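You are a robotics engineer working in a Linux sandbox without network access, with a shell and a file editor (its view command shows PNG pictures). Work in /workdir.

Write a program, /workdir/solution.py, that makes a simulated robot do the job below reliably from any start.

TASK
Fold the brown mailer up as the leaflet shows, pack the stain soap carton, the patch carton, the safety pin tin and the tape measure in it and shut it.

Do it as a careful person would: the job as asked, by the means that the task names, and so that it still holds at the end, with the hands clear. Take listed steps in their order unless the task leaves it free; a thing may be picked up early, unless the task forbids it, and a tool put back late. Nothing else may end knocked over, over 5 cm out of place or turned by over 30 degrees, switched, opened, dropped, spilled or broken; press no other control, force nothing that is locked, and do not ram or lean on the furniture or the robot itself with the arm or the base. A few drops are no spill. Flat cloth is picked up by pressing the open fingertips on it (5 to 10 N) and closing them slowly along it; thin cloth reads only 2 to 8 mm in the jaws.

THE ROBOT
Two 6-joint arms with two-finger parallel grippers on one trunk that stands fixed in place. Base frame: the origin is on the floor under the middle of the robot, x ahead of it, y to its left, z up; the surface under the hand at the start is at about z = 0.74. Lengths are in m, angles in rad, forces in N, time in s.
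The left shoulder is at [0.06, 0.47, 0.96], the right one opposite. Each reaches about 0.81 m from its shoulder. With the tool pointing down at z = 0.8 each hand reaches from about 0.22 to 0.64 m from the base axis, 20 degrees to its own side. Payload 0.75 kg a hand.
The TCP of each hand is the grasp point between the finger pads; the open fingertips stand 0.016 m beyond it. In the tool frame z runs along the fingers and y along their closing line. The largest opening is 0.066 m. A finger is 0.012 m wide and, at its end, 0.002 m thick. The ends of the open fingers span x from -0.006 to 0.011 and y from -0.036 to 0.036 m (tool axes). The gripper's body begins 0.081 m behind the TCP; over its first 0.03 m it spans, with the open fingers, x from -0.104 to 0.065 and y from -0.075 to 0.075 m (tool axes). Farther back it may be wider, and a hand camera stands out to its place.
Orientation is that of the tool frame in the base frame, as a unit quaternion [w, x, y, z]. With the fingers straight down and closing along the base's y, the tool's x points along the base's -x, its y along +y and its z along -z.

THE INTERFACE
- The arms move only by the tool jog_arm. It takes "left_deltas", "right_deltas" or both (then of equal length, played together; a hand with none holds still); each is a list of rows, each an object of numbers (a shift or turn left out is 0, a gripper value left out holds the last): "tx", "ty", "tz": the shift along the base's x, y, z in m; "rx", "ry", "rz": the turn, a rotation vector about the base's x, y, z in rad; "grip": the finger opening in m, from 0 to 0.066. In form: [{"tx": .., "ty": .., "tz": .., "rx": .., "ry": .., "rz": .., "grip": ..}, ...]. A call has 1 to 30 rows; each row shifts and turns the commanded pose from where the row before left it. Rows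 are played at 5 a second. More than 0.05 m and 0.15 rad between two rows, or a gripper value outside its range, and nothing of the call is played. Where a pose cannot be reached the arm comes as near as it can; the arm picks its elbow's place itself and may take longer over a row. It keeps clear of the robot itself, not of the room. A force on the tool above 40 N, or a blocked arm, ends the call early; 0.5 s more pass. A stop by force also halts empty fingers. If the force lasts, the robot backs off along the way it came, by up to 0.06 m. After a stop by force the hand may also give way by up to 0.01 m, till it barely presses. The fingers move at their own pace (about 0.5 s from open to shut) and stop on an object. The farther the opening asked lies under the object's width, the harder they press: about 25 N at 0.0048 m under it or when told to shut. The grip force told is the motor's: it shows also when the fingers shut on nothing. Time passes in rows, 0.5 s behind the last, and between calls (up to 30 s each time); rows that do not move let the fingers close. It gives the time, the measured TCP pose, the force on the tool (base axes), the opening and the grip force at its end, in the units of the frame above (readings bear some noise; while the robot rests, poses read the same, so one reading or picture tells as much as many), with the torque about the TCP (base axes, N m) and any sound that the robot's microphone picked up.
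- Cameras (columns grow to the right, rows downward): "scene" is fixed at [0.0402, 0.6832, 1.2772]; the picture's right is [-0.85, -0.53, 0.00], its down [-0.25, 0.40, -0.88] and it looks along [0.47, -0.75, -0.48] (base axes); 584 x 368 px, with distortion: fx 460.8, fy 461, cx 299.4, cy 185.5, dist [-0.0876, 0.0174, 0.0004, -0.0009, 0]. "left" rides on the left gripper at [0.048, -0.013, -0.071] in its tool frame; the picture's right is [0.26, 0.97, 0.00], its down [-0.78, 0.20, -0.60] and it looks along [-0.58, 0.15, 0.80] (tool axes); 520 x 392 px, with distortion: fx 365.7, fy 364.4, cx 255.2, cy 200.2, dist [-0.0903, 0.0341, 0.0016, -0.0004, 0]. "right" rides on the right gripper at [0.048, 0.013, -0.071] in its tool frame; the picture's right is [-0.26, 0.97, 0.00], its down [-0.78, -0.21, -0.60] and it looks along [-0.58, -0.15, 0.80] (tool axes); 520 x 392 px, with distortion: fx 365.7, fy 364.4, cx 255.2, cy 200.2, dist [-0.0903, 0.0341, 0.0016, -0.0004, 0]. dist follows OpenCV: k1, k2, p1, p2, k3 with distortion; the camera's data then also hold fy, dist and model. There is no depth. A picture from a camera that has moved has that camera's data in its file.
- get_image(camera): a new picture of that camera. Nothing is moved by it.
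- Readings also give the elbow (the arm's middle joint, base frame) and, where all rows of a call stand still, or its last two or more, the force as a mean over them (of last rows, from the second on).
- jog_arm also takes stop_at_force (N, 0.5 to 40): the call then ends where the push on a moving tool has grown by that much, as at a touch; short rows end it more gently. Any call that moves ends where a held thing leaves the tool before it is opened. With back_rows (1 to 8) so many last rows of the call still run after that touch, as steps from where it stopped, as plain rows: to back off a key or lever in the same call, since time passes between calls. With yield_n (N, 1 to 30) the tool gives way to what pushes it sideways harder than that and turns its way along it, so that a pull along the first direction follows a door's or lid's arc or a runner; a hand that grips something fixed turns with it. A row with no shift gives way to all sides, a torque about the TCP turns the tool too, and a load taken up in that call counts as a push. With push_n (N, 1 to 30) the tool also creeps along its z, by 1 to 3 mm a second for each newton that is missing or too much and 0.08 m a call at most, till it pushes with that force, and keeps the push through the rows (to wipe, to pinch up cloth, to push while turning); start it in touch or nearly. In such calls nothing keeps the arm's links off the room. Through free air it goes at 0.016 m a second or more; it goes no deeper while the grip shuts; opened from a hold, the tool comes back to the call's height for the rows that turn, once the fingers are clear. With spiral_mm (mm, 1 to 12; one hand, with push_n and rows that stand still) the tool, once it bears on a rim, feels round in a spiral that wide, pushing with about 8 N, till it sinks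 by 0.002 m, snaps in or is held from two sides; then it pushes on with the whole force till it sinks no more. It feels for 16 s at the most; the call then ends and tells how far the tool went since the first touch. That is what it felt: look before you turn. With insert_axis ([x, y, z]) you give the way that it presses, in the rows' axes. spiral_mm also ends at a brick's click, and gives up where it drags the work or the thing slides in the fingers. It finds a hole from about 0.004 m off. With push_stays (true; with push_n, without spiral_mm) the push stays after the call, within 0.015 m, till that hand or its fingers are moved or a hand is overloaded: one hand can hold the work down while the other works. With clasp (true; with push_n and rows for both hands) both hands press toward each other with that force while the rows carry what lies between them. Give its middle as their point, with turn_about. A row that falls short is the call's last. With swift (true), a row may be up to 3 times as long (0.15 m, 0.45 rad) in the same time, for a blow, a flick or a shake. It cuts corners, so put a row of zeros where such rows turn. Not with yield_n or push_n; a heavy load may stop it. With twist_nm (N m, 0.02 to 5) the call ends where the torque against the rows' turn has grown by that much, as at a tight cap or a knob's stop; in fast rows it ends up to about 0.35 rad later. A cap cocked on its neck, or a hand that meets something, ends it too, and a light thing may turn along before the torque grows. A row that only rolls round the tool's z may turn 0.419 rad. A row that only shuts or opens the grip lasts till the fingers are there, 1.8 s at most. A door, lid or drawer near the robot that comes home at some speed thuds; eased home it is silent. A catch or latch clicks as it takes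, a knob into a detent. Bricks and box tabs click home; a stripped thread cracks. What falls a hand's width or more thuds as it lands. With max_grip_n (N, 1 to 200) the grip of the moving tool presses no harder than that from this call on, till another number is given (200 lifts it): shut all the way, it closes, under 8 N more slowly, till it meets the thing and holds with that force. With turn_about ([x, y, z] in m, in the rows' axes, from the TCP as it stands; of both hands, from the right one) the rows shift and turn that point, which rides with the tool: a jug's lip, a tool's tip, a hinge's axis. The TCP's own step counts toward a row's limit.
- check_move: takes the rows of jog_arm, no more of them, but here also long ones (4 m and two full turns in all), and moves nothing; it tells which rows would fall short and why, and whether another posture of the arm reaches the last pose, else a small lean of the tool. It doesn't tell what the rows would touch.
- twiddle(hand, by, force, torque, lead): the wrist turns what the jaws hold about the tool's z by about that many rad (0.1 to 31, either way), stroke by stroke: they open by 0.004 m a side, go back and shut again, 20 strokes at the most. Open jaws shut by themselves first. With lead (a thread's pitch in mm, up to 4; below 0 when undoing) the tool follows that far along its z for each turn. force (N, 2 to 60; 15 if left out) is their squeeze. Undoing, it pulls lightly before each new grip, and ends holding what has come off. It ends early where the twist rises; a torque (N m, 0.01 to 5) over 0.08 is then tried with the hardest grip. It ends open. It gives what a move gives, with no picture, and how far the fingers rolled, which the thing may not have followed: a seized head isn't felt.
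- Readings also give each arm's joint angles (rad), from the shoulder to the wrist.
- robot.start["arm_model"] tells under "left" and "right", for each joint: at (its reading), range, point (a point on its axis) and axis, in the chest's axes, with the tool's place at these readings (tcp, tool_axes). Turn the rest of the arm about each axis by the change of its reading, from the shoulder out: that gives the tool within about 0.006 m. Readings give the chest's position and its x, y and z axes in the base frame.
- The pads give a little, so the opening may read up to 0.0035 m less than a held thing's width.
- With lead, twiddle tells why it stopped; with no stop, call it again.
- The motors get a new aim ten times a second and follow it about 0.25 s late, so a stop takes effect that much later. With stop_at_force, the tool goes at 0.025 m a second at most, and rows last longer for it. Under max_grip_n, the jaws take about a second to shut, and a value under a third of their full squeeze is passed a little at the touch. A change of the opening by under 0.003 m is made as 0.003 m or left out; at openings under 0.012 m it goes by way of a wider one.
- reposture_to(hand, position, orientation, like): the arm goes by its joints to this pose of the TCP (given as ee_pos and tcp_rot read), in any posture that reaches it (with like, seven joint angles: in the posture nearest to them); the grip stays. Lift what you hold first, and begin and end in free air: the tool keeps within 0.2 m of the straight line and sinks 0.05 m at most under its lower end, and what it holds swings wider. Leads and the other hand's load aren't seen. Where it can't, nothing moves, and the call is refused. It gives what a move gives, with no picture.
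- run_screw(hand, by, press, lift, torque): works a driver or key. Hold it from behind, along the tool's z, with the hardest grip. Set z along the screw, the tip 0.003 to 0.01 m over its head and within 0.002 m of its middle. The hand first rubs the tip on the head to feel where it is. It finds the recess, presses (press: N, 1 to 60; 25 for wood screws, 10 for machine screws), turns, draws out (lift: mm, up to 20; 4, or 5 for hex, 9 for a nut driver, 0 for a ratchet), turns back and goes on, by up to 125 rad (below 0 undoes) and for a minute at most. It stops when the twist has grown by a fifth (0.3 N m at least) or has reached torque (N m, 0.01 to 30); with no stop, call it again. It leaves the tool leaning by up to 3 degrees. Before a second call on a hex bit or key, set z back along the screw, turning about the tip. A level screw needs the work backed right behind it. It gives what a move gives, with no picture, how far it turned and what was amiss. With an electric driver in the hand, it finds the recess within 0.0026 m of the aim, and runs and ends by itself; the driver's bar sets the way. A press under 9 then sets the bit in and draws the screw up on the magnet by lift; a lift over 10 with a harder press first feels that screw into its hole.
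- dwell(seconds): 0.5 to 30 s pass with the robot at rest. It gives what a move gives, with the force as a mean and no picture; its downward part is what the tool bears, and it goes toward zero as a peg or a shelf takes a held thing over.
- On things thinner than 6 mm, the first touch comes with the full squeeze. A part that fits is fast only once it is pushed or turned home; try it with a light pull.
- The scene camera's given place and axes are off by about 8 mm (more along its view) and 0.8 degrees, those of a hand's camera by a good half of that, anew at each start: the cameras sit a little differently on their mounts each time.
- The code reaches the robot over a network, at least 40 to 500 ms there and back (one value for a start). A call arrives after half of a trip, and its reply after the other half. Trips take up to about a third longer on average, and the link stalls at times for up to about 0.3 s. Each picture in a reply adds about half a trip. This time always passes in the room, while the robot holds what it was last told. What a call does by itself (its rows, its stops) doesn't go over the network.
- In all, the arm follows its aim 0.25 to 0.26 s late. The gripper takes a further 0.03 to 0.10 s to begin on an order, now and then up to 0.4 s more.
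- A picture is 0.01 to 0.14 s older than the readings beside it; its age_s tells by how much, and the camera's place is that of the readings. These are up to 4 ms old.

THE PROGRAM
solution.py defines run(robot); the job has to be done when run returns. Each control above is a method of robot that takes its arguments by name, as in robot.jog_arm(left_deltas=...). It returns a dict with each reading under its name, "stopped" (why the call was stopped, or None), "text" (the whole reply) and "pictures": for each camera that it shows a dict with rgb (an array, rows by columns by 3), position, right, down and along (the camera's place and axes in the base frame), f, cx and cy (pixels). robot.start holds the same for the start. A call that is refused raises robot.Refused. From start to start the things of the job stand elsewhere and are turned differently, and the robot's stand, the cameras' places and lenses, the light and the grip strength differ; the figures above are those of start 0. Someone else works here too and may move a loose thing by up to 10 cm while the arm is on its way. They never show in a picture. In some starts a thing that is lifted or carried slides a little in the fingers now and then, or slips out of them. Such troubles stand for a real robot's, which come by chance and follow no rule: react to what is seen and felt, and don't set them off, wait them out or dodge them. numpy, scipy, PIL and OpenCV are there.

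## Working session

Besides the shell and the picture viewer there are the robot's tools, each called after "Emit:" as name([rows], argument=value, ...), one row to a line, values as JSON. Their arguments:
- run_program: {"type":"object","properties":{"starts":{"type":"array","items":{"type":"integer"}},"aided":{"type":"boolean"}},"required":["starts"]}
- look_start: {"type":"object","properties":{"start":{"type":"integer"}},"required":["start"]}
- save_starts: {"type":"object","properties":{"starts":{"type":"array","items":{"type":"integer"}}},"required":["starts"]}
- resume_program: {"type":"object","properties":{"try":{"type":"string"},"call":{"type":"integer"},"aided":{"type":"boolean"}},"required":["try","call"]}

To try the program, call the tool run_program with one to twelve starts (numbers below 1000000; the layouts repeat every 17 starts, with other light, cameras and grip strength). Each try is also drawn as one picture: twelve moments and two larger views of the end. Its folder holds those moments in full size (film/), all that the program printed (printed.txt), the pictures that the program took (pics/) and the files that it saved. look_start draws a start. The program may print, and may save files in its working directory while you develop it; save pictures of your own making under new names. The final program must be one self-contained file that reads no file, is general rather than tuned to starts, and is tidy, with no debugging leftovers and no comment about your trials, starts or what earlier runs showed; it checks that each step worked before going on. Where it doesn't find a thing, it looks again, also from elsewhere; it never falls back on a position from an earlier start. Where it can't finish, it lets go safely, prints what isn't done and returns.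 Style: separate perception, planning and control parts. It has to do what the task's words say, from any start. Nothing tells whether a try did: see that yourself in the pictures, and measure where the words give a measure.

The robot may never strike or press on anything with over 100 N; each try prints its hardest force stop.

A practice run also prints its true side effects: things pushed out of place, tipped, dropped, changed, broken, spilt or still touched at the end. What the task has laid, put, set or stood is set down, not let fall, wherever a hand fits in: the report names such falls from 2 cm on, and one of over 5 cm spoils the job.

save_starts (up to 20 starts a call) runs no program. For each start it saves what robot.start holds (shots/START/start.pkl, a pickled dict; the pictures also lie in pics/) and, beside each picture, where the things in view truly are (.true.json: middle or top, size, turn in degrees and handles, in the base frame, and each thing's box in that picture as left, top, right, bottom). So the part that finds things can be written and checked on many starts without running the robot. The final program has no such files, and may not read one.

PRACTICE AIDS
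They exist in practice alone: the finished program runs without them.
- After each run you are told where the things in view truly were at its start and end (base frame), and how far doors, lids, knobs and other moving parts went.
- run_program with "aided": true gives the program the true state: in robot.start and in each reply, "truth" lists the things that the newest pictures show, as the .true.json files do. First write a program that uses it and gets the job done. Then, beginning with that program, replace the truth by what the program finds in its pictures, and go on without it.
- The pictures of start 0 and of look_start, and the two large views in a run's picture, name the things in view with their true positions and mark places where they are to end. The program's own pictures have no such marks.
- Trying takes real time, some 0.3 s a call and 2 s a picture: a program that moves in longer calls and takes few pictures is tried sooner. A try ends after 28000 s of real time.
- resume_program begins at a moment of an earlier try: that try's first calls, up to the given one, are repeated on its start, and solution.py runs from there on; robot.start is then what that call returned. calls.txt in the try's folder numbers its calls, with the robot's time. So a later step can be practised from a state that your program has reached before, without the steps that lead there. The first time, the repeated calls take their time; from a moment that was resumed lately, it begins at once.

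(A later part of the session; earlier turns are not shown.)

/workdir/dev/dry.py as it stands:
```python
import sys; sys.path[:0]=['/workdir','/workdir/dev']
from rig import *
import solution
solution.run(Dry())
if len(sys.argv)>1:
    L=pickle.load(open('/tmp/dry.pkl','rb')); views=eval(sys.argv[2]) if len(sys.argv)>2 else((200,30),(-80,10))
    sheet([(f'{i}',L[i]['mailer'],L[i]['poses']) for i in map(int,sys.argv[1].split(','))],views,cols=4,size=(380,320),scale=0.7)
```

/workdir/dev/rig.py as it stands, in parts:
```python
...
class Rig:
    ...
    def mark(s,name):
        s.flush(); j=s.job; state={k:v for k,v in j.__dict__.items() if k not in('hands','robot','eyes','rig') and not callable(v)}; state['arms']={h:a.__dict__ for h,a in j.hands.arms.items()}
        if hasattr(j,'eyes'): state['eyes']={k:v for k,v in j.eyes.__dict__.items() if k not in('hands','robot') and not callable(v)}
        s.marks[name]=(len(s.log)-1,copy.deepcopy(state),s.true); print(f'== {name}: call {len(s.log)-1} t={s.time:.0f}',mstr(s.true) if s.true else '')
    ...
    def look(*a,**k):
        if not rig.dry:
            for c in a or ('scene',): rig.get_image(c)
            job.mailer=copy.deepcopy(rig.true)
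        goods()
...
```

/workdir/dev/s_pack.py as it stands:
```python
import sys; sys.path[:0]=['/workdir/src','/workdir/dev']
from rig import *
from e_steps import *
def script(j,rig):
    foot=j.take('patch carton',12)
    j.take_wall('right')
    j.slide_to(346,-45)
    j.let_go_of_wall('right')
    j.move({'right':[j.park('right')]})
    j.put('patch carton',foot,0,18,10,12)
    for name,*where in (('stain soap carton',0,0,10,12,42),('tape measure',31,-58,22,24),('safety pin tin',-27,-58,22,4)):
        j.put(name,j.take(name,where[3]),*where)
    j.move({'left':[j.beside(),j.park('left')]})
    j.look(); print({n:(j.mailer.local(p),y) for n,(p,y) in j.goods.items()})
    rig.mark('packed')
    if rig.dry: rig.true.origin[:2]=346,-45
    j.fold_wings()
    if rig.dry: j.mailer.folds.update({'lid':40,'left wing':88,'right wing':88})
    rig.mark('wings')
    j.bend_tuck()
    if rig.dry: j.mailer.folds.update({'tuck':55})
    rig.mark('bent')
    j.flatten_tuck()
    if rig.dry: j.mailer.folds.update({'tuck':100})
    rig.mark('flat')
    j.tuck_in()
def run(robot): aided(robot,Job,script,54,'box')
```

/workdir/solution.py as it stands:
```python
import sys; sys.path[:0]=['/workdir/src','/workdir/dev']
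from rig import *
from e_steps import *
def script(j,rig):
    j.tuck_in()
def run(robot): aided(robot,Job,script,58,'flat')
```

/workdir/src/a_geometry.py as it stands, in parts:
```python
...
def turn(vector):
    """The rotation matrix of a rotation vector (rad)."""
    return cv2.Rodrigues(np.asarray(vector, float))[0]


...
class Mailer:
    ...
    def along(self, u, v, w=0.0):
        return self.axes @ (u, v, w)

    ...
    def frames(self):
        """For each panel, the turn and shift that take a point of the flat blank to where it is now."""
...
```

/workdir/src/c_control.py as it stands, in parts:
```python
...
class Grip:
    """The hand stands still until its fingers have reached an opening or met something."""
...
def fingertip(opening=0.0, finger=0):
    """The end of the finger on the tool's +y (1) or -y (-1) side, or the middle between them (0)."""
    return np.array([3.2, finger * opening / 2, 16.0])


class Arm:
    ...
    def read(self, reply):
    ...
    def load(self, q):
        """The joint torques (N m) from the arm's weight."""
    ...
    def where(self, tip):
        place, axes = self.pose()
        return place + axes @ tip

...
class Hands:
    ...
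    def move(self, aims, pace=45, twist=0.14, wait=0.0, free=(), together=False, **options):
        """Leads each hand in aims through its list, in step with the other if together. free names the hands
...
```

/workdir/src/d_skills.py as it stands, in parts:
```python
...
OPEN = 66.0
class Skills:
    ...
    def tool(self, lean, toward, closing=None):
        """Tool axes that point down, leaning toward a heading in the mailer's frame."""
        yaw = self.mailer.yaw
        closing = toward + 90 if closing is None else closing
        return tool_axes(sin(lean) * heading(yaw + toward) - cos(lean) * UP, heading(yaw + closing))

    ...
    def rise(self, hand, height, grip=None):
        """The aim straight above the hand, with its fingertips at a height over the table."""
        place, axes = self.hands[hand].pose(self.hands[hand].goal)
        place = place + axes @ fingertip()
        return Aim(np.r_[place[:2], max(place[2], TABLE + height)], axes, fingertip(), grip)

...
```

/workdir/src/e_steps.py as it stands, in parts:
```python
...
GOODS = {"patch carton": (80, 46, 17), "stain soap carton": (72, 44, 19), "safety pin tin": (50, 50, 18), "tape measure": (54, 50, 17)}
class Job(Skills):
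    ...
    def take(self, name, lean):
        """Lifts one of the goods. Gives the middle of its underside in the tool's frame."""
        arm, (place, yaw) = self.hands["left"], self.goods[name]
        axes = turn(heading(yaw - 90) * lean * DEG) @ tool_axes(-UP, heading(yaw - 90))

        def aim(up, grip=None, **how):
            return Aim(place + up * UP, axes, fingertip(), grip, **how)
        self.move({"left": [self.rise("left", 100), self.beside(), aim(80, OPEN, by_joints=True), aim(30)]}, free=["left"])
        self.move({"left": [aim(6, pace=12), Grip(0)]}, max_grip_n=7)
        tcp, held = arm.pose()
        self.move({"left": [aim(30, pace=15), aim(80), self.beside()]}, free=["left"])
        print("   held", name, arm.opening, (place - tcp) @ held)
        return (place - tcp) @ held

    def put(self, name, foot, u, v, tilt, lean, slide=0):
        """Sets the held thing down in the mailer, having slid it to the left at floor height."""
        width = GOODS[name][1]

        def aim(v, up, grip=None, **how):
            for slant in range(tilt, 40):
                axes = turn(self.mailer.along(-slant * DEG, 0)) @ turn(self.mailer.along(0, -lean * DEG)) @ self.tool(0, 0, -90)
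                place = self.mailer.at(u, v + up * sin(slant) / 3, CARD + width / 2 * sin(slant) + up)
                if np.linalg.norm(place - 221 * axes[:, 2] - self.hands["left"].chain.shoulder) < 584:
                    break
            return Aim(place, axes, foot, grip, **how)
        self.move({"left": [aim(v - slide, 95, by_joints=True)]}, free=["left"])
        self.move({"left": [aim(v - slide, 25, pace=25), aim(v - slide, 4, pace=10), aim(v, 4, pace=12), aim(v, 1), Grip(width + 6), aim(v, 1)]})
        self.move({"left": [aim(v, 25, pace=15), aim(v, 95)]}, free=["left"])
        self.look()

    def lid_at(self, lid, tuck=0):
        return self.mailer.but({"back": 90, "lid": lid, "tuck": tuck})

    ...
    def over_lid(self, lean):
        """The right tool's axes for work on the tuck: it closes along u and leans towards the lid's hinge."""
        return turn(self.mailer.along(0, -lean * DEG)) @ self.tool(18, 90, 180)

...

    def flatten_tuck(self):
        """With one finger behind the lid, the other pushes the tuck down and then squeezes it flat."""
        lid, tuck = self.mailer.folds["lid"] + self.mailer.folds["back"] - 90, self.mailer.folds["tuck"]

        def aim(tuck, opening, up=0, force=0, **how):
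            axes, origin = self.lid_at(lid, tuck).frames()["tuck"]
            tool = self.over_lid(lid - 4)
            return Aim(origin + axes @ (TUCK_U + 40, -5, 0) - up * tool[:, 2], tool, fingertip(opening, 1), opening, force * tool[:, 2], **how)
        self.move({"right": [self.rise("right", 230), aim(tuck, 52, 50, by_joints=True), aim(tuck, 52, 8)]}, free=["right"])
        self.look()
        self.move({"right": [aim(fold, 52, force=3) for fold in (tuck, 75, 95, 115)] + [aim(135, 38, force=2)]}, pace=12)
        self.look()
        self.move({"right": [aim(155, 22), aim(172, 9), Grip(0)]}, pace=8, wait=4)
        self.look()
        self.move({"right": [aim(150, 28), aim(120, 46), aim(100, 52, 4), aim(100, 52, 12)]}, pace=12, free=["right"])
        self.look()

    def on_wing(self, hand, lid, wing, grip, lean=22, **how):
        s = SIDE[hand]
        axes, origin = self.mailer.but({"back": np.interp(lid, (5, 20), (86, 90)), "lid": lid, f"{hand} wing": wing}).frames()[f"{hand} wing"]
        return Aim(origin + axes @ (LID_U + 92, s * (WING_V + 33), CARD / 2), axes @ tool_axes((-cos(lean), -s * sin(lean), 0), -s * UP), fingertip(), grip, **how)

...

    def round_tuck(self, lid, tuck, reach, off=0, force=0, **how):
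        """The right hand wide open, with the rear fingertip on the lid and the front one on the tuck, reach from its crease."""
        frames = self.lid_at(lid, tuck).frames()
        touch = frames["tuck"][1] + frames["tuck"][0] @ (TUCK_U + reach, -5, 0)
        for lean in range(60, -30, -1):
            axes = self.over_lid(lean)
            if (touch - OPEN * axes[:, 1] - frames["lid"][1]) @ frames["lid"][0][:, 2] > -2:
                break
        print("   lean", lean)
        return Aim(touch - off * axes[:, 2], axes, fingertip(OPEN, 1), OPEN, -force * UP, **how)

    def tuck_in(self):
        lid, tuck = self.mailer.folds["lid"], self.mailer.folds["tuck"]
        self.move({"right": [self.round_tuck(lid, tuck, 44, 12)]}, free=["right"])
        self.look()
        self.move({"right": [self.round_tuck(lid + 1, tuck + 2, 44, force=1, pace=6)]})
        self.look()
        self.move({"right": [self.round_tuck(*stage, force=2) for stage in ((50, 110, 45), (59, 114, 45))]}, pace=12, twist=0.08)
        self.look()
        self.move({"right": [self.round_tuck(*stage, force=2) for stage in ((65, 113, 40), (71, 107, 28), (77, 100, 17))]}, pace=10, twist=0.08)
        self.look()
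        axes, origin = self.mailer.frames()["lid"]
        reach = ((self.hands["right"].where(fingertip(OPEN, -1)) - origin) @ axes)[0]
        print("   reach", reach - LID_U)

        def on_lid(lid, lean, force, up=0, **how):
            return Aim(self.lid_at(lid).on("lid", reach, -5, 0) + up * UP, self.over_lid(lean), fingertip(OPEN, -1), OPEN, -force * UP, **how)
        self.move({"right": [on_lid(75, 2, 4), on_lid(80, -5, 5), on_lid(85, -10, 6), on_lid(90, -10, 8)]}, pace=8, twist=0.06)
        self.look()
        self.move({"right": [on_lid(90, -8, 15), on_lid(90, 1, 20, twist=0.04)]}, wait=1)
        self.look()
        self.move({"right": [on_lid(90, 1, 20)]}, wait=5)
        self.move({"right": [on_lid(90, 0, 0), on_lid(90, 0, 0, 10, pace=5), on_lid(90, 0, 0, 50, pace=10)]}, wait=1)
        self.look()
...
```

```bash
cd /workdir && python3 - <<'E'
p='src/e_steps.py'; s=open(p).read()
a=s.index("    def flatten_tuck(self):"); b=s.index("    def on_wing(self")
open('dev/old_flatten.txt','w').write(s[a:b]); s=s[:a]+s[b:]
a=s.index("    def round_tuck(self")
s=s[:a]+'''    def round_tuck(self, lid, tuck, reach, off=0, force=0, **how):
        """The right hand's front fingertip on the tuck, reach from its crease. The hand leans so that the rear
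        fingertip touches the lid once the tuck is folded in far enough."""
        span = 56
        lean = lid - 90 + np.arcsin((reach + 2) * sin(max(tuck, 112)) / span) / DEG + 2
        axes = self.over_lid(lean)
        touch = self.lid_at(lid, tuck).on("tuck", TUCK_U + reach, -5, 0)
        return Aim(touch - off * axes[:, 2], axes, fingertip(span, 1), span, -force * UP, **how)

    def tuck_in(self):
        """One fingertip folds the tuck under while the other lowers the lid, and goes on to press it home."""
        lid, tuck = self.mailer.folds["lid"] + self.mailer.folds["back"] - 90, self.mailer.folds["tuck"]
        self.move({"right": [self.rise("right", 230), self.round_tuck(lid, tuck, 40, 50, by_joints=True), self.round_tuck(lid, tuck, 40, 10)]}, free=["right"])
        self.look()
        self.move({"right": [self.round_tuck(lid, fold, 40, force=2) for fold in (tuck, 70, 85, 100, 113)]}, pace=12)
        self.look()
        self.move({"right": [self.round_tuck(*stage, force=2) for stage in ((50, 115, 40), (60, 115, 40))]}, pace=12, twist=0.08)
        self.look()
        self.move({"right": [self.round_tuck(*stage, force=2) for stage in ((66, 113, 40), (72, 110, 38))]}, pace=10, twist=0.08)
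        self.look()
        axes, origin = self.lid_at(70).frames()["lid"]
        reach = ((self.hands["right"].where(fingertip(56, -1)) - origin) @ axes)[0]
        print("   reach", reach - LID_U)

        def on_lid(lid, lean, force, opening=OPEN, up=0, **how):
            return Aim(self.lid_at(lid).on("lid", reach, -5, 0) + up * UP, self.over_lid(lean), fingertip(opening, -1), opening, -force * UP, **how)
        self.move({"right": [on_lid(72, 22, 3, 61), on_lid(74, 16, 4), on_lid(77, 2, 5), on_lid(83, -5, 6), on_lid(90, -6, 8)]}, pace=8, twist=0.08)
        self.look()
        self.move({"right": [on_lid(90, -4, 18)]}, wait=1)
        self.look()
        self.move({"right": [on_lid(90, -4, 0), on_lid(90, -4, 0, up=10, pace=5), on_lid(90, -4, 0, up=50, pace=10)]}, wait=1)
        self.look()
'''
a=s.index("    def put(self"); b=s.index("    def lid_at(self")
s=s[:a]+'''    def put(self, name, foot, u, v, tilt, lean):
        """Sets the held thing down in the mailer. The hand tilts away from a side wall that is near, and where it
        has to tilt more to reach, it keeps farther from the left wall."""
        arm, width = self.hands["left"], GOODS[name][1]
        for slant in range(tilt, 40):
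            axes = turn(self.mailer.along(-slant * DEG, 0)) @ turn(self.mailer.along(0, -lean * DEG)) @ self.tool(0, 0, -90)
            place = self.mailer.at(u, min(v, 90 - width / 2 - 52 * np.tan((22 + slant) * DEG)), CARD + width / 2 * abs(sin(slant)))
            if np.linalg.norm(place - 225 * axes[:, 2] - arm.chain.shoulder) < 584:
                break
        way = self.mailer.along(0, sin(slant) / 3, 1)

        def aim(up, grip=None, **how):
            return Aim(place + up * way, axes, foot, grip, **how)
        self.move({"left": [aim(95, by_joints=True)]}, free=["left"])
        self.move({"left": [aim(25, pace=25), aim(1, pace=10), aim(1)]}, wait=0.2)
        self.move({"left": [Grip(arm.opening + 5), aim(25, pace=12), aim(95)]}, free=["left"])
        self.look()

'''+s[b:]
s=s.replace("aim(6, pace=12), Grip(0)]}, max_grip_n=7)","aim(9, pace=12), aim(9), Grip(0)]}, max_grip_n=7)")
open(p,'w').write(s)
s=open('dev/s_pack.py').read()
s=s.replace("j.take('patch carton',12)","j.take('patch carton',18)").replace("0,18,10,12)","6,52,-6,18)")
s=s.replace("""(('stain soap carton',0,0,10,12,42),('tape measure',31,-58,22,24),('safety pin tin',-27,-58,22,4))""","""(('tape measure',32,-56,17,24),('safety pin tin',-24,-56,17,4),('stain soap carton',4,-5,0,12))""")
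s=s.replace("""    j.flatten_tuck()
    if rig.dry: j.mailer.folds.update({'tuck':100})
    rig.mark('flat')
""","")
open('solution.py','w').write(s)
E
python3 dev/dry.py 2>&1 | cut -c1-200 | grep -v "^1.. take"
```

```text
   held patch carton 0.0 [ 0.4 -0.  24.6]
126 slide_to R -32,-100,12 o0 | @346,-45,0.0  r.fing+1~rfe:-11@2 r.fing+1~ro:-10@2 r.fing+1~rt:-11@2 r.fing+1~ri:-10@2 r.fing-1~ro:-3@3 
127 let_go_of_ R -32,-100,100 o24 |   
128 script R -20,-400,170 o24 |   
129 put L 6,48,109 o0 |   
130 put L 6,51,15 o0 |   
131 put L 6,48,109 o5 |   
   held tape measure 0.0 [-0.5 -0.  24.2]
135 put L 32,-44,114 o0 |  l.cam~T:3@5 
136 put L 32,-53,20 o0 |   
137 put L 32,-44,114 o5 |   
   held safety pin tin 0.0 [ 2.6  0.  25. ]
141 put L -24,-44,114 o0 |   
142 put L -24,-53,20 o0 |   
143 put L -24,-44,114 o5 |   
   held stain soap carton 0.0 [ 1.3  0.  24.8]
147 put L 4,-5,107 o0 |   
148 put L 4,-5,13 o0 |   
149 put L 4,-5,107 o5 |   
150 script L -20,400,170 o5 |   
{'stain soap carton': (array([  7. , 277. ,   7.5]), 0.0), 'patch carton': (array([129. , 193. ,   7.5]), 0.0), 'safety pin tin': (array([  7., 193.,   8.]), 0.0), 'tape measure': (array([131. , 277. 
== packed: call 150 t=78 @355,-104,-0.1 F=89 B=89 L=4 lfe=90 lbe=90 lo=90 lt=81 li=59 rfe=90 rbe=90 ro=90 rt=80 ri=99 rw=-1
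151 fold_wings L 65,125,156 o40 | R 65,-125,156 o40 |   
152 fold_wings L 41,89,157 o0 | R 41,-89,157 o0 |  l.fing-1~lw:-4@3 r.fing+1~rw:-3@3 r.fing-1~rw:-6@5 l.fing+1~lw:-6@6 
153 fold_wings L -21,91,108 o0 | R -21,-91,108 o0 |   
== wings: call 153 t=91 @346,-45,-0.1 F=89 B=89 L=4 lfe=90 lbe=90 lo=90 lt=81 li=59 rfe=90 rbe=90 ro=90 rt=80 ri=99 rw=-1
154 bend_tuck R -40,-99,191 o44 | L=40 lw=88 rw=88 l.fing+1~lw:-3@0 
155 bend_tuck R -40,-99,191 o44 |  l.fing+1~lw:-3@0 
156 bend_tuck R -36,-72,186 o0 |  l.fing+1~lw:-3@0 r.fing+1~T:-3@2 
157 bend_tuck L -22,98,82 o44 |  r.fing+1~T:-4@0 
158 bend_tuck L -22,98,82 o66 |  r.fing+1~T:-4@0 
159 bend_tuck L -22,98,82 o66 |  r.fing+1~T:-4@0 
160 bend_tuck L -22,98,68 o66 |  r.fing+1~T:-4@0 
161 bend_tuck R -40,-72,139 o0 |   
162 bend_tuck R -61,-121,155 o30 |   
== bent: call 162 t=134 @346,-45,-0.1 F=89 B=89 L=4 lfe=90 lbe=90 lo=90 lt=81 li=59 rfe=90 rbe=90 ro=90 rt=80 ri=99 rw=-1
163 tuck_in R -27,-8,171 o56 | T=55  
164 tuck_in R -8,-5,128 o56 |  r.fing+1~T:-7@4 
165 tuck_in R -24,-5,97 o56 |  r.fing+1~T:-13@3 r.fing-1~L:-9@5 r.cam~L:-2@4 r.cam~T:-10@5 
166 tuck_in R -32,-5,78 o56 |  r.fing-1~L:-14@1 r.fing-1~T:-14@3 r.rail~T:-6@3 r.body~T:-6@3 r.cam~T:-11@0 
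   reach 77.81144745132465
167 tuck_in R -44,-5,69 o66 |  r.fing-1~L:-14@9 r.fing-1~T:-15@0 r.rail~T:-12@10 r.body~T:-12@10 r.cam~T:-11@6 r.rail~L:-12@10 r.body~L:-12@10 r.cam~rw:-2@8 r.cam~L:-2@8 
168 tuck_in R -44,-5,68 o66 |  r.fing-1~L:-15@0 r.rail~L:-12@1 r.body~L:-12@1 r.cam~L:2@0 r.rail~T:-12@1 r.body~T:-12@1 r.cam~T:-1@0 r.cam~rw:-1@1 
169 tuck_in R -44,-5,118 o66 |  r.fing-1~L:-14@2 r.rail~L:-12@2 r.body~L:-12@2 r.cam~L:-0@3 r.rail~T:-12@2 r.body~T:-12@2 r.cam~T:-11@5 r.cam~rw:-1@3 
```

Emit:
resume_program(try="054_start0", call=119, aided=true)

```text
start 0: the program ran to its end; ended at 427 s after 69 calls; force stops 0; side effects: kit mailer left side is still touched; kit mailer left roll is still touched; picture: runs/060_start0/film.png
truly, at the start (base frame, m): brown mailer middle [0.346, -0.151, 0.741], turned -104.0 degrees; stain soap carton middle [0.353, 0.232, 0.757], turned 0.0 degrees; brown mailer inside top [0.35, -0.152, 0.743], turned -104.0 degrees; patch carton middle [0.475, 0.148, 0.756], turned 0.0 degrees; safety pin tin middle [0.353, 0.148, 0.757], turned -90.0 degrees; tape measure middle [0.477, 0.232, 0.756], turned 0.0 degrees; brown mailer front wall middle [0.251, -0.127, 0.741], turned to 0.0 degrees (shut 90.0, open 0.0); brown mailer left outer wall middle [0.379, -0.02, 0.741], turned to 0.0 degrees (shut 90.0, open 0.0); brown mailer back wall middle [0.441, -0.174, 0.741], turned to -0.0 degrees (shut 90.0, open 0.0); brown mailer left front ear middle [0.283, -0.002, 0.741], turned to -0.0 degrees (shut 90.0, open 0.0); brown mailer left wall top middle [0.387, 0.014, 0.741], turned to 0.0 degrees (shut 90.0, open 0.0); brown mailer left back ear middle [0.471, -0.048, 0.741], turned to 0.0 degrees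 (shut 90.0, open 0.0); brown mailer left inner wall middle [0.395, 0.047, 0.741], turned to 0.0 degrees (shut 90.0, open 0.0); brown mailer right outer wall middle [0.314, -0.282, 0.741], turned to 0.0 degrees (shut 90.0, open 0.0); brown mailer right back ear middle [0.409, -0.3, 0.741], turned to 0.0 degrees (shut 90.0, open 0.0); brown mailer right wall top middle [0.305, -0.316, 0.741], turned to 0.0 degrees (shut 90.0, open 0.0)
truly, at the end (base frame, m): brown mailer middle [0.352, -0.037, 0.741], turned -92.0 degrees; brown mailer inside top [0.356, -0.037, 0.743], turned -92.0 degrees; patch carton middle [0.358, 0.015, 0.751], turned -2.0 degrees; safety pin tin middle [0.328, -0.093, 0.752], turned -92.0 degrees; brown mailer left wall top middle [0.355, 0.063, 0.805], turned to 81.4 degrees (shut 90.0, open 0.0); brown mailer left lid wing middle [0.354, 0.055, 0.779], turned to 89.0 degrees (shut 90.0, open 0.0); brown mailer left outer wall middle [0.355, 0.066, 0.773], turned to 89.6 degrees (shut 90.0, open 0.0); brown mailer left front ear middle [0.318, 0.064, 0.772], turned to 89.6 degrees (shut 90.0, open 0.0); brown mailer left inner wall middle [0.355, 0.059, 0.774], turned to 97.9 degrees (shut 90.0, open 0.0); brown mailer lid middle [0.352, -0.037, 0.802], turned to 90.8 degrees (shut 90.0, open 0.0); brown mailer front wall middle [0.285, -0.035, 0.773], turned to 89.2 degrees (shut 90.0, open 0.0); brown mailer tuck flap middle [0.288, -0.035, 0.772], turned to 88.8 degrees (shut 90.0, open 0.0); brown mailer right wall top middle [0.348, -0.137, 0.805], turned to 80.9 degrees (shut 90.0, open 0.0); brown mailer right inner wall middle [0.348, -0.134, 0.775], turned to 98.4 degrees (shut 90.0, open 0.0); brown mailer back wall middle [0.417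, -0.039, 0.773], turned to 91.2 degrees (shut 90.0, open 0.0); goods board middle [0.415, 0.19, 0.744], turned -90.0 degrees
truly, parts that move: brown mailer front wall turns from 90 (shut) to 0 (open) degrees: 0 at the start, 0 to 89.4 on the way, 89.2 at the end; brown mailer left outer wall turns from 90 (shut) to 0 (open) degrees: 0 at the start, 0 to 89.6 on the way, 89.6 at the end; brown mailer back wall turns from 90 (shut) to 0 (open) degrees: -0 at the start, -0 to 91.2 on the way, 91.2 at the end; brown mailer left front ear turns from 90 (shut) to 0 (open) degrees: -0 at the start, -0 to 89.6 on the way, 89.6 at the end; brown mailer left wall top turns from 90 (shut) to 0 (open) degrees: 0 at the start, 0 to 81.4 on the way, 81.4 at the end; brown mailer left back ear turns from 90 (shut) to 0 (open) degrees: 0 at the start, 0 to 0 on the way, 0 at the end; brown mailer left inner wall turns from 90 (shut) to 0 (open) degrees: 0 at the start, 0 to 97.9 on the way, 97.9 at the end; brown mailer right outer wall turns from 90 (shut) to 0 (open) degrees: 0 at the start, 0 to 90 on the way, 89.6 at the end
 carton 43.7 [-0.   1.3 24.1]
151 put L 3,-4,106 e-2,-0,-0 F-4,6,-1 o44 g7 |   
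152 put L 5,-3,12 e-1,-0,-1 F0,-0,1 o44 g7 |   
153 put L 5,-4,106 e-1,-1,-0 F0,-1,-2 o49 |   
155 script L -18,400,170 e2,-0,0 F4,-1,0 o49 |   
{'stain soap carton': (array([ 4.5, -2.9,  2.5]), -2.0), 'patch carton': (array([ 5. , 52.1,  2.5]), -2.0), 'safety pin tin': (array([-22. , -55.7,   3. ]), -2.0), 'tape measure': (array([ 33.9, -51.1,   2.5]), -3.0)}
== packed: call 156 t=344 @345,-42,-1.6 F=90 B=90 L=3 lfe=90 lbe=90 lo=90 lt=81 li=98 rfe=90 rbe=90 ro=90 rt=81 ri=98 rw=-1
157 fold_wings L 64,124,155 e0,-1,-1 F0,1,0 o40 | R 65,-123,159 e1,2,3 F1,-1,1 o41 |   
158 fold_wings L 38,87,156 e2,0,-1 F-4,5,-3 o2 | R 39,-90,157 e0,0,-0 F-3,-3,-0 o2 | @349,-40,-2.4 L=-2 lw=96 rw=94  
160 fold_wings L -19,89,111 e3,-1,3 F1,-0,2 o2 | R -18,-91,114 e4,1,6 F1,-0,8 o2 | @351,-39,-2.4 B=91 L=39 lw=91 rw=92  
== wings: call 161 t=358 @351,-39,-2.4 F=90 B=91 L=39 lfe=90 lbe=90 lo=90 lt=81 li=98 lw=91 rfe=90 rbe=90 ro=90 rt=81 ri=98 rw=91
162 bend_tuck R -132,-119,218 e-93,-15,36 F1,3,-0 o44 | rw=87  
163 bend_tuck R -41,-99,192 e-2,0,-0 F-2,-2,1 o44 |   
165 bend_tuck R -37,-70,186 e0,0,-2 F-1,-4,2 o2 | @352,-39,-1.0 tilt1 T=-2 lw=89  
166 bend_tuck L -119,117,234 e-98,20,152 F0,-0,1 o44 | @352,-38,-2.0 L=37 T=-0 lw=87  
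167 bend_tuck L -29,127,154 e-7,32,70 F-3,1,0 o66 |   
168 bend_tuck L -19,99,83 e3,2,1 F-3,4,1 o66 |   
169 bend_tuck L -20,100,65 e2,4,-3 F-0,0,22 o66 |   
171 bend_tuck L -20,101,65 e2,4,-3 F2,-1,21 o66 | R -42,-72,139 e-2,0,0 F-3,-1,2 o2 | L=43 T=93 lw=88 rw=88  
173 bend_tuck L -20,101,65 e2,4,-3 F1,-1,20 o66 | R -59,-120,155 e2,1,-0 F1,1,1 o30 | L=39 T=50  
== bent: call 174 t=403 @351,-37,-1.9 F=89 B=91 L=39 T=50 lfe=90 lbe=90 lo=90 lt=81 li=98 lw=87 rfe=90 rbe=90 ro=90 rt=81 ri=98 rw=88
175 tuck_in L -20,101,65 e2,4,-3 F2,-2,21 o66 | R -28,-7,175 e1,1,2 F1,0,2 o56 |   
177 tuck_in L -20,101,65 e2,4,-3 F2,-2,21 o66 | R -17,-3,127 e-8,2,0 F-6,-7,5 o55 g2 | L=44 T=102  
179 tuck_in L -20,101,65 e2,4,-3 F2,-1,20 o66 | R -30,-3,96 e-6,2,-1 F-1,2,-0 o56 g4 | L=62 T=106  
181 tuck_in L -20,101,65 e2,4,-3 F2,-1,21 o66 | R -36,-3,80 e-4,2,2 F-1,0,4 o55 g2 | L=71 T=104  
   reach 81.62428687925927
183 tuck_in L -20,101,65 e2,4,-3 F2,-1,19 o66 | R -47,-7,69 e1,-2,-1 F0,0,7 o66 | B=91 L=89 T=90  
185 tuck_in L -20,101,65 e2,4,-3 F2,-2,19 o66 | R -47,-8,65 e1,-2,-3 F5,7,12 o66 | L=91  
187 tuck_in L -20,101,65 e2,4,-3 F2,-1,21 o66 | R -48,-5,117 e-0,0,-1 F-0,-1,-3 o66 |
```

```bash
cd /workdir
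cp solution.py dev/s_pack.py; cut -c1-150 runs/060_start0/printed.txt | grep -E "put|held|slide" ; ls runs/060_start0 runs/060_start0/film; python3 -c "
import cv2
im=cv2.imread('runs/060_start0/film.png'); print(im.shape)
h=im.shape[0]; cv2.imwrite('/tmp/a.png',cv2.resize(im[int(h*0.55):],None,fx=0.7,fy=0.7,interpolation=cv2.INTER_AREA))"
```

```text
   held patch carton 45.199999999999996 [ 1.7  3.3 22.5]
126 slide_to R -30,-100,15 e1,-0,3 F-1,-5,4 o9 | @346,-46,-0.6   
130 put L 3,53,106 e-2,1,-1 F-3,4,-0 o45 g6 |   
131 put L 4,53,13 e-1,-1,-0 F0,-1,2 o45 g6 | @346,-45,-0.9   
132 put L 5,48,107 e-1,0,-1 F-0,-1,-2 o50 | @345,-42,-1.6   
   held tape measure 49.099999999999994 [-0.6  4.8 23.6]
137 put L 30,-41,112 e-2,-1,0 F-3,5,0 o49 g7 |   
138 put L 33,-50,19 e0,-1,1 F-2,5,1 o49 g6 |   
139 put L 34,-41,113 e2,-0,1 F0,-0,-2 o54 |   
   held safety pin tin 49.099999999999994 [ 2.7 -1.  24.7]
144 put L -26,-44,114 e-2,2,-0 F-4,6,0 o49 g6 | rt=81  
145 put L -22,-54,21 e2,0,1 F-3,6,1 o49 g6 |   
146 put L -24,-47,115 e-0,-2,1 F-0,-1,-2 o54 |   
   held stain soap carton 43.7 [-0.   1.3 24.1]
151 put L 3,-4,106 e-2,-0,-0 F-4,6,-1 o44 g7 |   
152 put L 5,-3,12 e-1,-0,-1 F0,-0,1 o44 g7 |   
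153 put L 5,-4,106 e-1,-1,-0 F0,-1,-2 o49 |   
runs/060_start0:
calls.txt
film
film.png
log.pkl
pics
printed.txt
solution.py

runs/060_start0/film:
00_256s.png
01_276s.png
02_305s.png
03_321s.png
04_345s.png
05_358s.png
06_394s.png
07_403s.png
08_411s.png
09_416s.png
10_422s.png
11_427s.png
(1000, 1280, 3)
```

View /tmp/a.png

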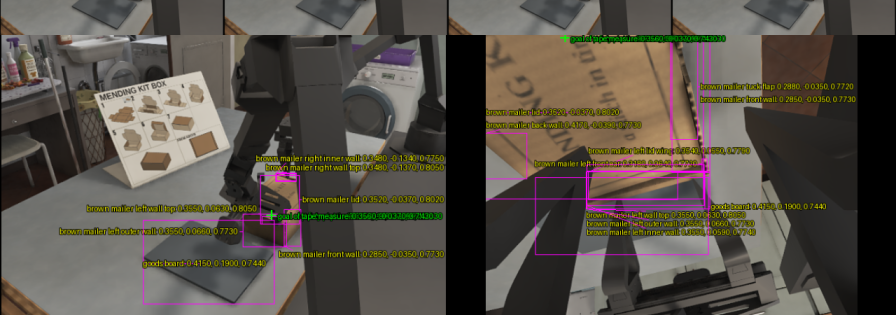

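```bash
cd /workdir && cat dev/blank.py dev/fing.py dev/calfit3.py; cat runs/004_start0/solution.py; python3 -c "
import pickle,numpy as np
np.set_printoptions(precision=4,suppress=True,linewidth=150)
X=pickle.load(open('dev/X_0.pkl','rb'))
for h in X: print(h,X[h])"; ls runs | head -8; ls dev/*.pkl dev/*.npy
```

```text
import sys; sys.path.insert(0,'/workdir/dev')
from lib import *
from scipy.optimize import least_squares
HALF=np.array([(-129.2,11),(-129.2,100),(-127,100),(-124.4,136.3),(-111,160.8),(-71,160.8),(-69,158),(-67,166.3),(-63.3,166.3),(-60.3,232.4),(-45,232.4),(-44,234.2),(-25,234.2),(-24,232.4),(24,232.4),(25,234.2),(44,234.2),(45,232.4),(60.3,232.4),(63.3,166.3),(67,166.3),
 (69,158),(71,160.8),(111,160.8),(124.4,136.3),(127,100),(131.7,92.7),(133.1,102.7),(141.2,115.5),(150.9,124.4),(161.2,132.4),(186.6,147),(235.3,147),(253.7,92),(259.3,92),(259.3,87.3),(294.8,87.3),(304.9,84.4),(312.6,76.5),(315.3,66.5)])/1e3
OUT=np.vstack([HALF,HALF[::-1]*[1,-1],[(-0.1215,-0.0078),(-0.1183,0),(-0.1215,0.0078)]])
SLOTS=[np.array([(a,b),(a,b+.0045),(a+.027,b+.0045),(a+.027,b)]) for a in(-.0485,.0215) for b in (.0935,-.098)]
def samples(poly,step=0.004,flip=1):
    P=[];N=[];I=[]
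    for i,(a,b) in enumerate(zip(poly,np.roll(poly,-1,0))):
        L=np.linalg.norm(b-a)
        if L<0.009: continue
        d=(b-a)/L
        for t in np.linspace(0.003,L-0.003,max(2,int(L/step))): P.append(a+d*t); N.append(flip*np.array([-d[1],d[0]])); I.append(i)
    return np.array(P),np.array(N),np.array(I)
EP,EN,EI=samples(OUT)
def chroma(cam):
    f=cam['rgb'].astype('f4'); return f[...,0]-f[...,2]
def finger_mask(cam):
    f=cv2.GaussianBlur(cam['rgb'],(0,0),1.0).astype('f4'); m=((f.max(2)<95)&(f[...,0]-f[...,2]<18)).astype('u1')
    m=cv2.morphologyEx(m,cv2.MORPH_OPEN,np.ones((5,5),'u1'))
    return cv2.dilate(m,np.ones((9,9),'u1'))>0
def W3(pose,uv,z=0.743):
    c,s=np.cos(pose[2]),np.sin(pose[2]); return np.c_[pose[0]+c*uv[:,0]-s*uv[:,1],pose[1]+s*uv[:,0]+c*uv[:,1],np.full(len(uv),z)]
def bil(im,p): return cv2.remap(im,p[...,0].astype('f4'),p[...,1].astype('f4'),cv2.INTER_LINEAR,borderValue=float('nan'))
def edges(cam,R,t,P,Pn,rng,C,mask):
    ok=((P-t)@R[2])>0.05
    q=(P-t)@R.T; ok&=np.hypot(q[:,0],q[:,1])<1.1*q[:,2]
    a=project(cam,P,R,t); b=project(cam,P+Pn*0.001,R,t); tg=project(cam,P+np.cross(Pn,[0,0,1])*0.001,R,t)-a
    n=np.c_[-tg[:,1],tg[:,0]]; n/=np.linalg.norm(n,axis=1)[:,None]; n*=np.sign(((b-a)*n).sum(1))[:,None]
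    s=np.arange(-rng-2,rng+2.01,0.5); L=a[:,None]+s[None,:,None]*n[:,None]
    v=bil(C,L); v[bil(mask,L)>0]=np.nan
    g=v[:,:-4]-v[:,4:]; bad=np.isnan(g); g[bad]=0; k=np.clip(g.argmax(1),1,g.shape[1]-2); i=np.arange(len(k))
    y0,y1,y2=g[i,k-1],g[i,k],g[i,k+1]; d=np.clip(0.5*(y0-y2)/np.minimum(y0-2*y1+y2,-1e-6),-1,1)
    ok&=(y1>10)&~bad[i,k-1]&~bad[i,k+1]&~bad[:,g.shape[1]//2]
    return ok,a+(s[2:-2][k]+0.5*d)[:,None]*n,n
def fitcam(cam,pose):
    R0_=np.array([cam['right'],cam['down'],cam['along']]); t0=cam['position']
    C=cv2.GaussianBlur(chroma(cam),(0,0),0.8); mask=finger_mask(cam).astype('f4')
    P=W3(pose,EP); Pn=W3([0,0,pose[2]],EN,0)
    g=np.stack(np.meshgrid(np.arange(-.17,.35,.008),np.arange(-.27,.27,.008)),-1).reshape(-1,2)
    ins=np.array([cv2.pointPolygonTest((OUT*1e3).astype('f4'),(float(a*1e3),float(b*1e3)),False) for a,b in g])
    f=cam['rgb'].astype('f4'); card=np.clip(((f[...,0]-f[...,2])/(f.sum(2)+1)-0.08)*20,-1,1); card[(f[...,0]-f[...,1])>1.1*(f[...,1]-f[...,2])]=-1; card[mask>0]=0
    best=None; G=W3(pose,g); vis=(G-t0)@R0_[2]>0.08; G=G[vis]; ins=ins[vis]
    for rz in np.arange(-6,6.1,2)*D:
        R=rv([0,0,rz])@R0_; px=project(cam,G,R,t0)
        for dx in range(-48,49,6):
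            for dy in range(-48,49,6):
                sc=np.nansum(bil(card,(px+[dx,dy])[None])[0]*ins)
                if best is None or sc>best[0]: best=(sc,rv([-dy/365,dx/365,0])@R)
    R=best[1]; x=np.r_[logR(R.T@R0_),0,0,0]
    for rng in (12,8,5,3,2):
        R=R0_@rv(x[:3]).T; ok,e,n=edges(cam,R,t0+x[3:],P,Pn,rng,C,mask)
        fun=lambda x:np.r_[((project(cam,P[ok],R0_@rv(x[:3]).T,t0+x[3:])-e[ok])*n[ok]).sum(1),x[3:]/0.03]
        o=least_squares(fun,x,loss='cauchy',f_scale=rng/4); x=o.x
    return dict(x=x,R=R0_@rv(x[:3]).T,t=t0+x[3:],idx=np.nonzero(ok)[0],e=e[ok],n=n[ok],res=o.fun[:-3])
if __name__=='__main__':
    run,s=sys.argv[1],int(sys.argv[2]); pose=np.load('/workdir/dev/true_poses.npy')[s%17]
    log=pickle.load(open(f'/workdir/runs/{run}/log.pkl','rb')); out=[]
    for i,(tag,r) in enumerate(log):
        if tag!='cal': continue
        h=list(r['pictures'])[0]; cam=r['pictures'][h]; f=fitcam(cam,pose); rd=log[i-1][1]
        p,R=np.array(rd[h+'_ee_pos']),qmat(rd[h+'_tcp_rot'])
        f.update(h=h,q=q6(rd,h),p=p,Rt=R,cam={k:v for k,v in cam.items() if k!='rgb'},F=np.r_[rd[h+'_wrist_force'],rd[h+'_moment']]); out.append(f)
        print(h[0],len(f['idx']),'%.2f'%np.median(np.abs(f['res'])),'rot(tool)',np.round(R.T@f['x'][:3]/D,1),'t(world)',np.round(f['x'][3:]*1e3,1),np.round(f['q'],1))
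    pickle.dump(out,open(f'/workdir/dev/cal_{s}.pkl','wb'))
import sys; sys.path.insert(0,'/workdir/dev')
from blank import *
NOM={h:(np.array([0.048,0.0128*s,-0.0706]),Rot.from_euler('ZYZ',[-165.1*s,36.63,-90],degrees=True).as_matrix()) for h,s in SG.items()}
# xa(outer corner) ya  slopeAx slopeAy | xT0 xT1 | slopeBx slopeBy | zA
FG=np.array([0.00809,0.00247,0.20917,0.40389,0.00809,-0.00166,-0.35082,0.09423,0.0])
def finger_pts(g,half=0.033):
    P=[];T=[];N=[]
    for s in(-1,1):
        for t in np.linspace(0.003,0.03,8): P.append((g[0]+g[2]*t,s*(half+g[1]+g[3]*t),0.016-t)); T.append((g[2],s*g[3],-1)); N.append((1,0,0))
        for t in np.linspace(0.2,0.8,6): P.append((g[4]+(g[5]-g[4])*t,s*half,0.016+g[8]*(t-0.5))); T.append((1,0,0)); N.append((0,-s,0.5))
        for t in np.linspace(0.003,0.045,10): P.append((g[5]+g[6]*t,s*(half+g[7]*t),0.016-t)); T.append((g[6],s*g[7],-1)); N.append((-1,-s,0))
    return np.array(P),np.array(T,float),np.array(N,float)
def mount(h,m): return (rv(m[:3])@NOM[h][1]).T,NOM[h][0]+m[3:]
def finger_edges(cam,h,g,gray):
    P,T,N=finger_pts(g); G=np.log(gray+5); m=np.zeros(6)
    def geo(m):
        R,t=mount(h,m); a=project(cam,P,R,t); tg=project(cam,P+T*1e-3,R,t)-a; n=np.c_[-tg[:,1],tg[:,0]]; n/=np.linalg.norm(n,axis=1)[:,None]
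        return a,n*np.sign(((project(cam,P+N*1e-3,R,t)-a)*n).sum(1))[:,None]
    best=(-9,m)
    for d in np.stack(np.meshgrid(*[np.arange(-.010,.0101,.002)]*3),-1).reshape(-1,3):
        a,n=geo(np.r_[0,0,0,d]); sc=np.nansum(np.minimum(bil(G,(a+5*n)[None])-bil(G,(a-5*n)[None]),0.6))
        if sc>best[0]: best=(sc,np.r_[0,0,0,d])
    m=best[1]
    for rng in(9,5,3):
        a,n=geo(m); s=np.arange(-rng-1.5,rng+1.51,0.5); v=bil(gray,a[:,None]+s[None,:,None]*n[:,None]); gr=np.nan_to_num(v[:,3:]-v[:,:-3]); s=s[3:]-0.75
        k=np.clip(gr.argmax(1),1,gr.shape[1]-2); i=np.arange(len(k)); y0,y1,y2=gr[i,k-1],gr[i,k],gr[i,k+1]; ok=y1>8
        e=a+(s[k]+0.5*np.clip(0.5*(y0-y2)/np.minimum(y0-2*y1+y2,-1e-6),-1,1))[:,None]*n
        o=least_squares(lambda m:np.r_[((project(cam,P,*mount(h,m))-e)*n).sum(1)[ok],m[:3]/0.006,m[3:]/0.004],m,loss='cauchy',f_scale=rng/3); m=o.x
    return dict(h=h,cam={k:v for k,v in cam.items() if k!='rgb'},e=e,n=n,ok=ok,m=m,res=o.fun[:-6])
def gray(c): return cv2.GaussianBlur(c['rgb'],(0,0),0.7).astype('f4').mean(2)
if __name__=='__main__':
    g=FG
    for it in range(2):
        F=[]
        for s in range(17):
            d=pickle.load(open(f'shots/{s}/start.pkl','rb'))
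            for h in SG: F.append(finger_edges(d['pictures'][h],h,g,gray(d['pictures'][h])))
        def fun(x):
            P=finger_pts(x[:9])[0]; M=x[9:].reshape(-1,6)
            return np.r_[np.concatenate([((project(f['cam'],P,*mount(f['h'],m))-f['e'])*f['n']).sum(1)[f['ok']] for f,m in zip(F,M)]),(M/([0.006]*3+[0.003]*3)).ravel()*0.3,x[0]*1e4-x[4]*1e4]
        o=least_squares(fun,np.r_[g,np.ravel([f['m'] for f in F])],loss='soft_l1',f_scale=0.5,x_scale='jac',max_nfev=25); g=o.x[:9]; M=o.x[9:].reshape(-1,6)
        print(np.round(g,5).tolist(),np.median(np.abs(o.fun)),'std',M[:,:3].std(0)/D,M[:,3:].std(0)*1e3,'start0',M[:2,:3]/D,M[:2,3:]*1e3)
import sys; sys.path.insert(0,'/workdir/dev')
from calfit import *
from fing import *
G=dict(off=[3*D]*6,mr=[0.4*D]*3,mt=[0.004]*3,flex=np.array([0,1,1,3,3,3])*D,fric=[1*D]*6,bt=[0.008]*3,br=[1*D]*3,len=[0.005]*3,tt=[0.005]*3)
def toolpose(h,q,X,tau=0,fr=0):
    g=lambda k,n=6:X.get(k,np.zeros(n))
    p,R,ax,pt=fk(h,q+g('off')+g('flex')*tau+g('fric')*fr,True); l=g('len',3); p=p+l[0]*unit(pt[2]-pt[1])+l[1]*unit(pt[3]-pt[2])+l[2]*R[:,2]
    B=rv(g('br',3)); return pt[0]+B@(p-pt[0])+g('bt',3)+R@g('tt',3),B@R
def campose(v,X):
    p,R=toolpose(v['h'],v['q'],X,v['tau'],np.tanh(v['fr']/[1,1,1,.1,.1,.05])); Rm,tm=mount(v['h'],np.r_[X['mr'],X['mt']])
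    return Rm@R.T,p+R@tm
def prep(s,h,run):
    V=load(s,h); cp=np.mean([v['cp'] for v in V],0); cR=Rot.from_matrix([v['cR'] for v in V]).mean().as_matrix()
    for v in V:
        c=v['cam']; R=Rot.from_matrix(np.c_[c['right'],c['down'],c['along']]).as_matrix()@cR.T; v['q']=ik(h,c['position']-R@cp,R)
    log=pickle.load(open(f'/workdir/runs/{run}/log.pkl','rb')); cams=[r['pictures'][h] for t,r in log if t=='cal' and h in r['pictures']]
    return V,finger_edges(cams[0],h,FG,np.percentile([gray(c) for c in cams],70,axis=0).astype('f4'))
def fit(V,f,keys,wf=2):
    sig=np.concatenate([G[k] for k in keys]); cut=np.cumsum([len(G[k]) for k in keys])[:-1]; FP=finger_pts(FG)[0]
    un=lambda x:dict(zip(keys,np.split(x*sig,cut)))
    def fun(x):
        X=un(x); r=[((project(v['cam'],v['P'],*campose(v,X))-v['e'])*v['n']).sum(1) for v in V]
        return np.r_[np.concatenate(r),wf*((project(f['cam'],FP,*mount(f['h'],np.r_[X['mr'],X['mt']]))-f['e'])*f['n']).sum(1)[f['ok']],x*2]
    o=least_squares(fun,np.zeros(len(sig)),loss='soft_l1',f_scale=0.5); return un(o.x),o
def fmt(X): return ' '.join(f"{k} {np.round(v*(1e3 if k in('mt','bt','len','tt') else 1/D),2)}" for k,v in X.items())
if __name__=='__main__':
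    run,s=sys.argv[1],int(sys.argv[2]); out={}
    tl=pickle.load(open('runs/003_start0/log.pkl','rb'))
    for h in SG:
        V,f=prep(s,h,run); print(h)
        for ex,wf in ((['bt'],0),(['bt'],2),(['bt','br'],2),(['bt','flex'],2),(['bt','tt'],2),(['bt','br','flex','fric'],2),(['bt','br','flex'],2)):
            X,o=fit(V,f,['off','mr','mt']+ex,wf); print('  med %.2f cost %.0f'%(np.median(np.abs(o.fun)),o.cost),fmt(X))
            if s==0:
                r=tl[7 if h=='left' else 23][1]; q=ik(h,np.array(r[h+'_ee_pos']),qmat(r[h+'_tcp_rot'])); p,R=toolpose(h,q,X,gtorque(h,q))
                print('     touch z',[round((p+R@[x,0 if h=='left' else -0.033,0.016])[2]*1e3-740,1) for x in(-0.0016,0.008)],r[h+'_wrist_force'])
        out[h]=X
    pickle.dump(out,open(f'dev/X_{s}.pkl','wb'))
import sys; sys.path.insert(0,'/workdir/dev')
from lib import *
PARK={'left':((0.3,0.45,1.0),DOWN),'right':((0.3,-0.52,1.0),DOWN)}
def run(robot):
    b=Bot(robot); t=truth(robot.start)['pose']; M=MF(t[0],t[1],t[3]*D); rng=np.random.default_rng(1)
    def mv(h,P,tag='go'): b.go(lin=0.046,ang=0.145,tag=tag,rest=1,**{h:jway(h,b.cmd[h],P)})
    for h,o in (('right','left'),('left','right')):
        mv(o,PARK[o]); n=0
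        while n<26:
            tg=M.p(rng.uniform(-0.08,0.2),rng.uniform(-0.12,0.12),0); az=rng.uniform(0,7); el=rng.uniform(45,90)*D
            c=tg+rng.uniform(0.2,0.33)*np.array([np.cos(az)*np.cos(el),np.sin(az)*np.cos(el),np.sin(el)])
            p,R=look(h,c,tg,rng.normal(size=3)); q=ik(h,p,R)
            if margin(q)<0.2 or q[4]<0.3 or abs(q[3])>1.6: continue
            way=jway(h,b.cmd[h],(p,R))
            if len(way)>22: continue
            if any(w[0][2]<0.83 or not 0.25<w[0][0]<0.56 or (w[0]-0.09*w[1][:,2])[2]<0.9 or (w[0]-0.09*w[1][:,2])[0]<0.26 for w in way): continue
            mv(h,(p,R)); b.pic(h,'cal'); n+=1
    mv('left',PARK['left'])
    for yaw,g in ((90,0.066),(90,0),(0,0)):
        mv('right',((0.36,-0.08,0.88),Rz(yaw*D)@DOWN,g))
        for d,z in((0.235,0.90),):
            mv('left',look('left',(0.36,-0.08+d,z),(0.36,-0.08,z),(1,0,0))); b.show('left'); b.pic('left','grip')
    b.save()
left {'off': array([ 0.0103,  0.0088, -0.0066, -0.049 , -0.0139,  0.0379]), 'mr': array([-0.0002,  0.0043,  0.0003]), 'mt': array([-0.0045, -0.0002, -0.003 ]), 'bt': array([-0.0057, -0.0027, -0.0021]), 'br': array([ 0.0016, -0.0072, -0.0009]), 'flex': array([ 0.    , -0.0001,  0.0006, -0.0085, -0.0022,  0.0207])}
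right {'off': array([ 0.0017, -0.0257,  0.0077, -0.0057,  0.0462,  0.0053]), 'mr': array([ 0.0083, -0.0057, -0.0003]), 'mt': array([ 0.0036,  0.0028, -0.0079]), 'bt': array([ 0.0104,  0.0033, -0.0052]), 'br': array([-0.0029, -0.0021,  0.0002]), 'flex': array([-0.    ,  0.0015,  0.0009,  0.0039, -0.0041, -0.0398])}
002_start0
003_start0
004_start0
005_start0
006_start0
007_start0
008_start0
009_start0
dev/X_0.pkl
dev/cal_0.pkl
dev/true_poses.npy
```

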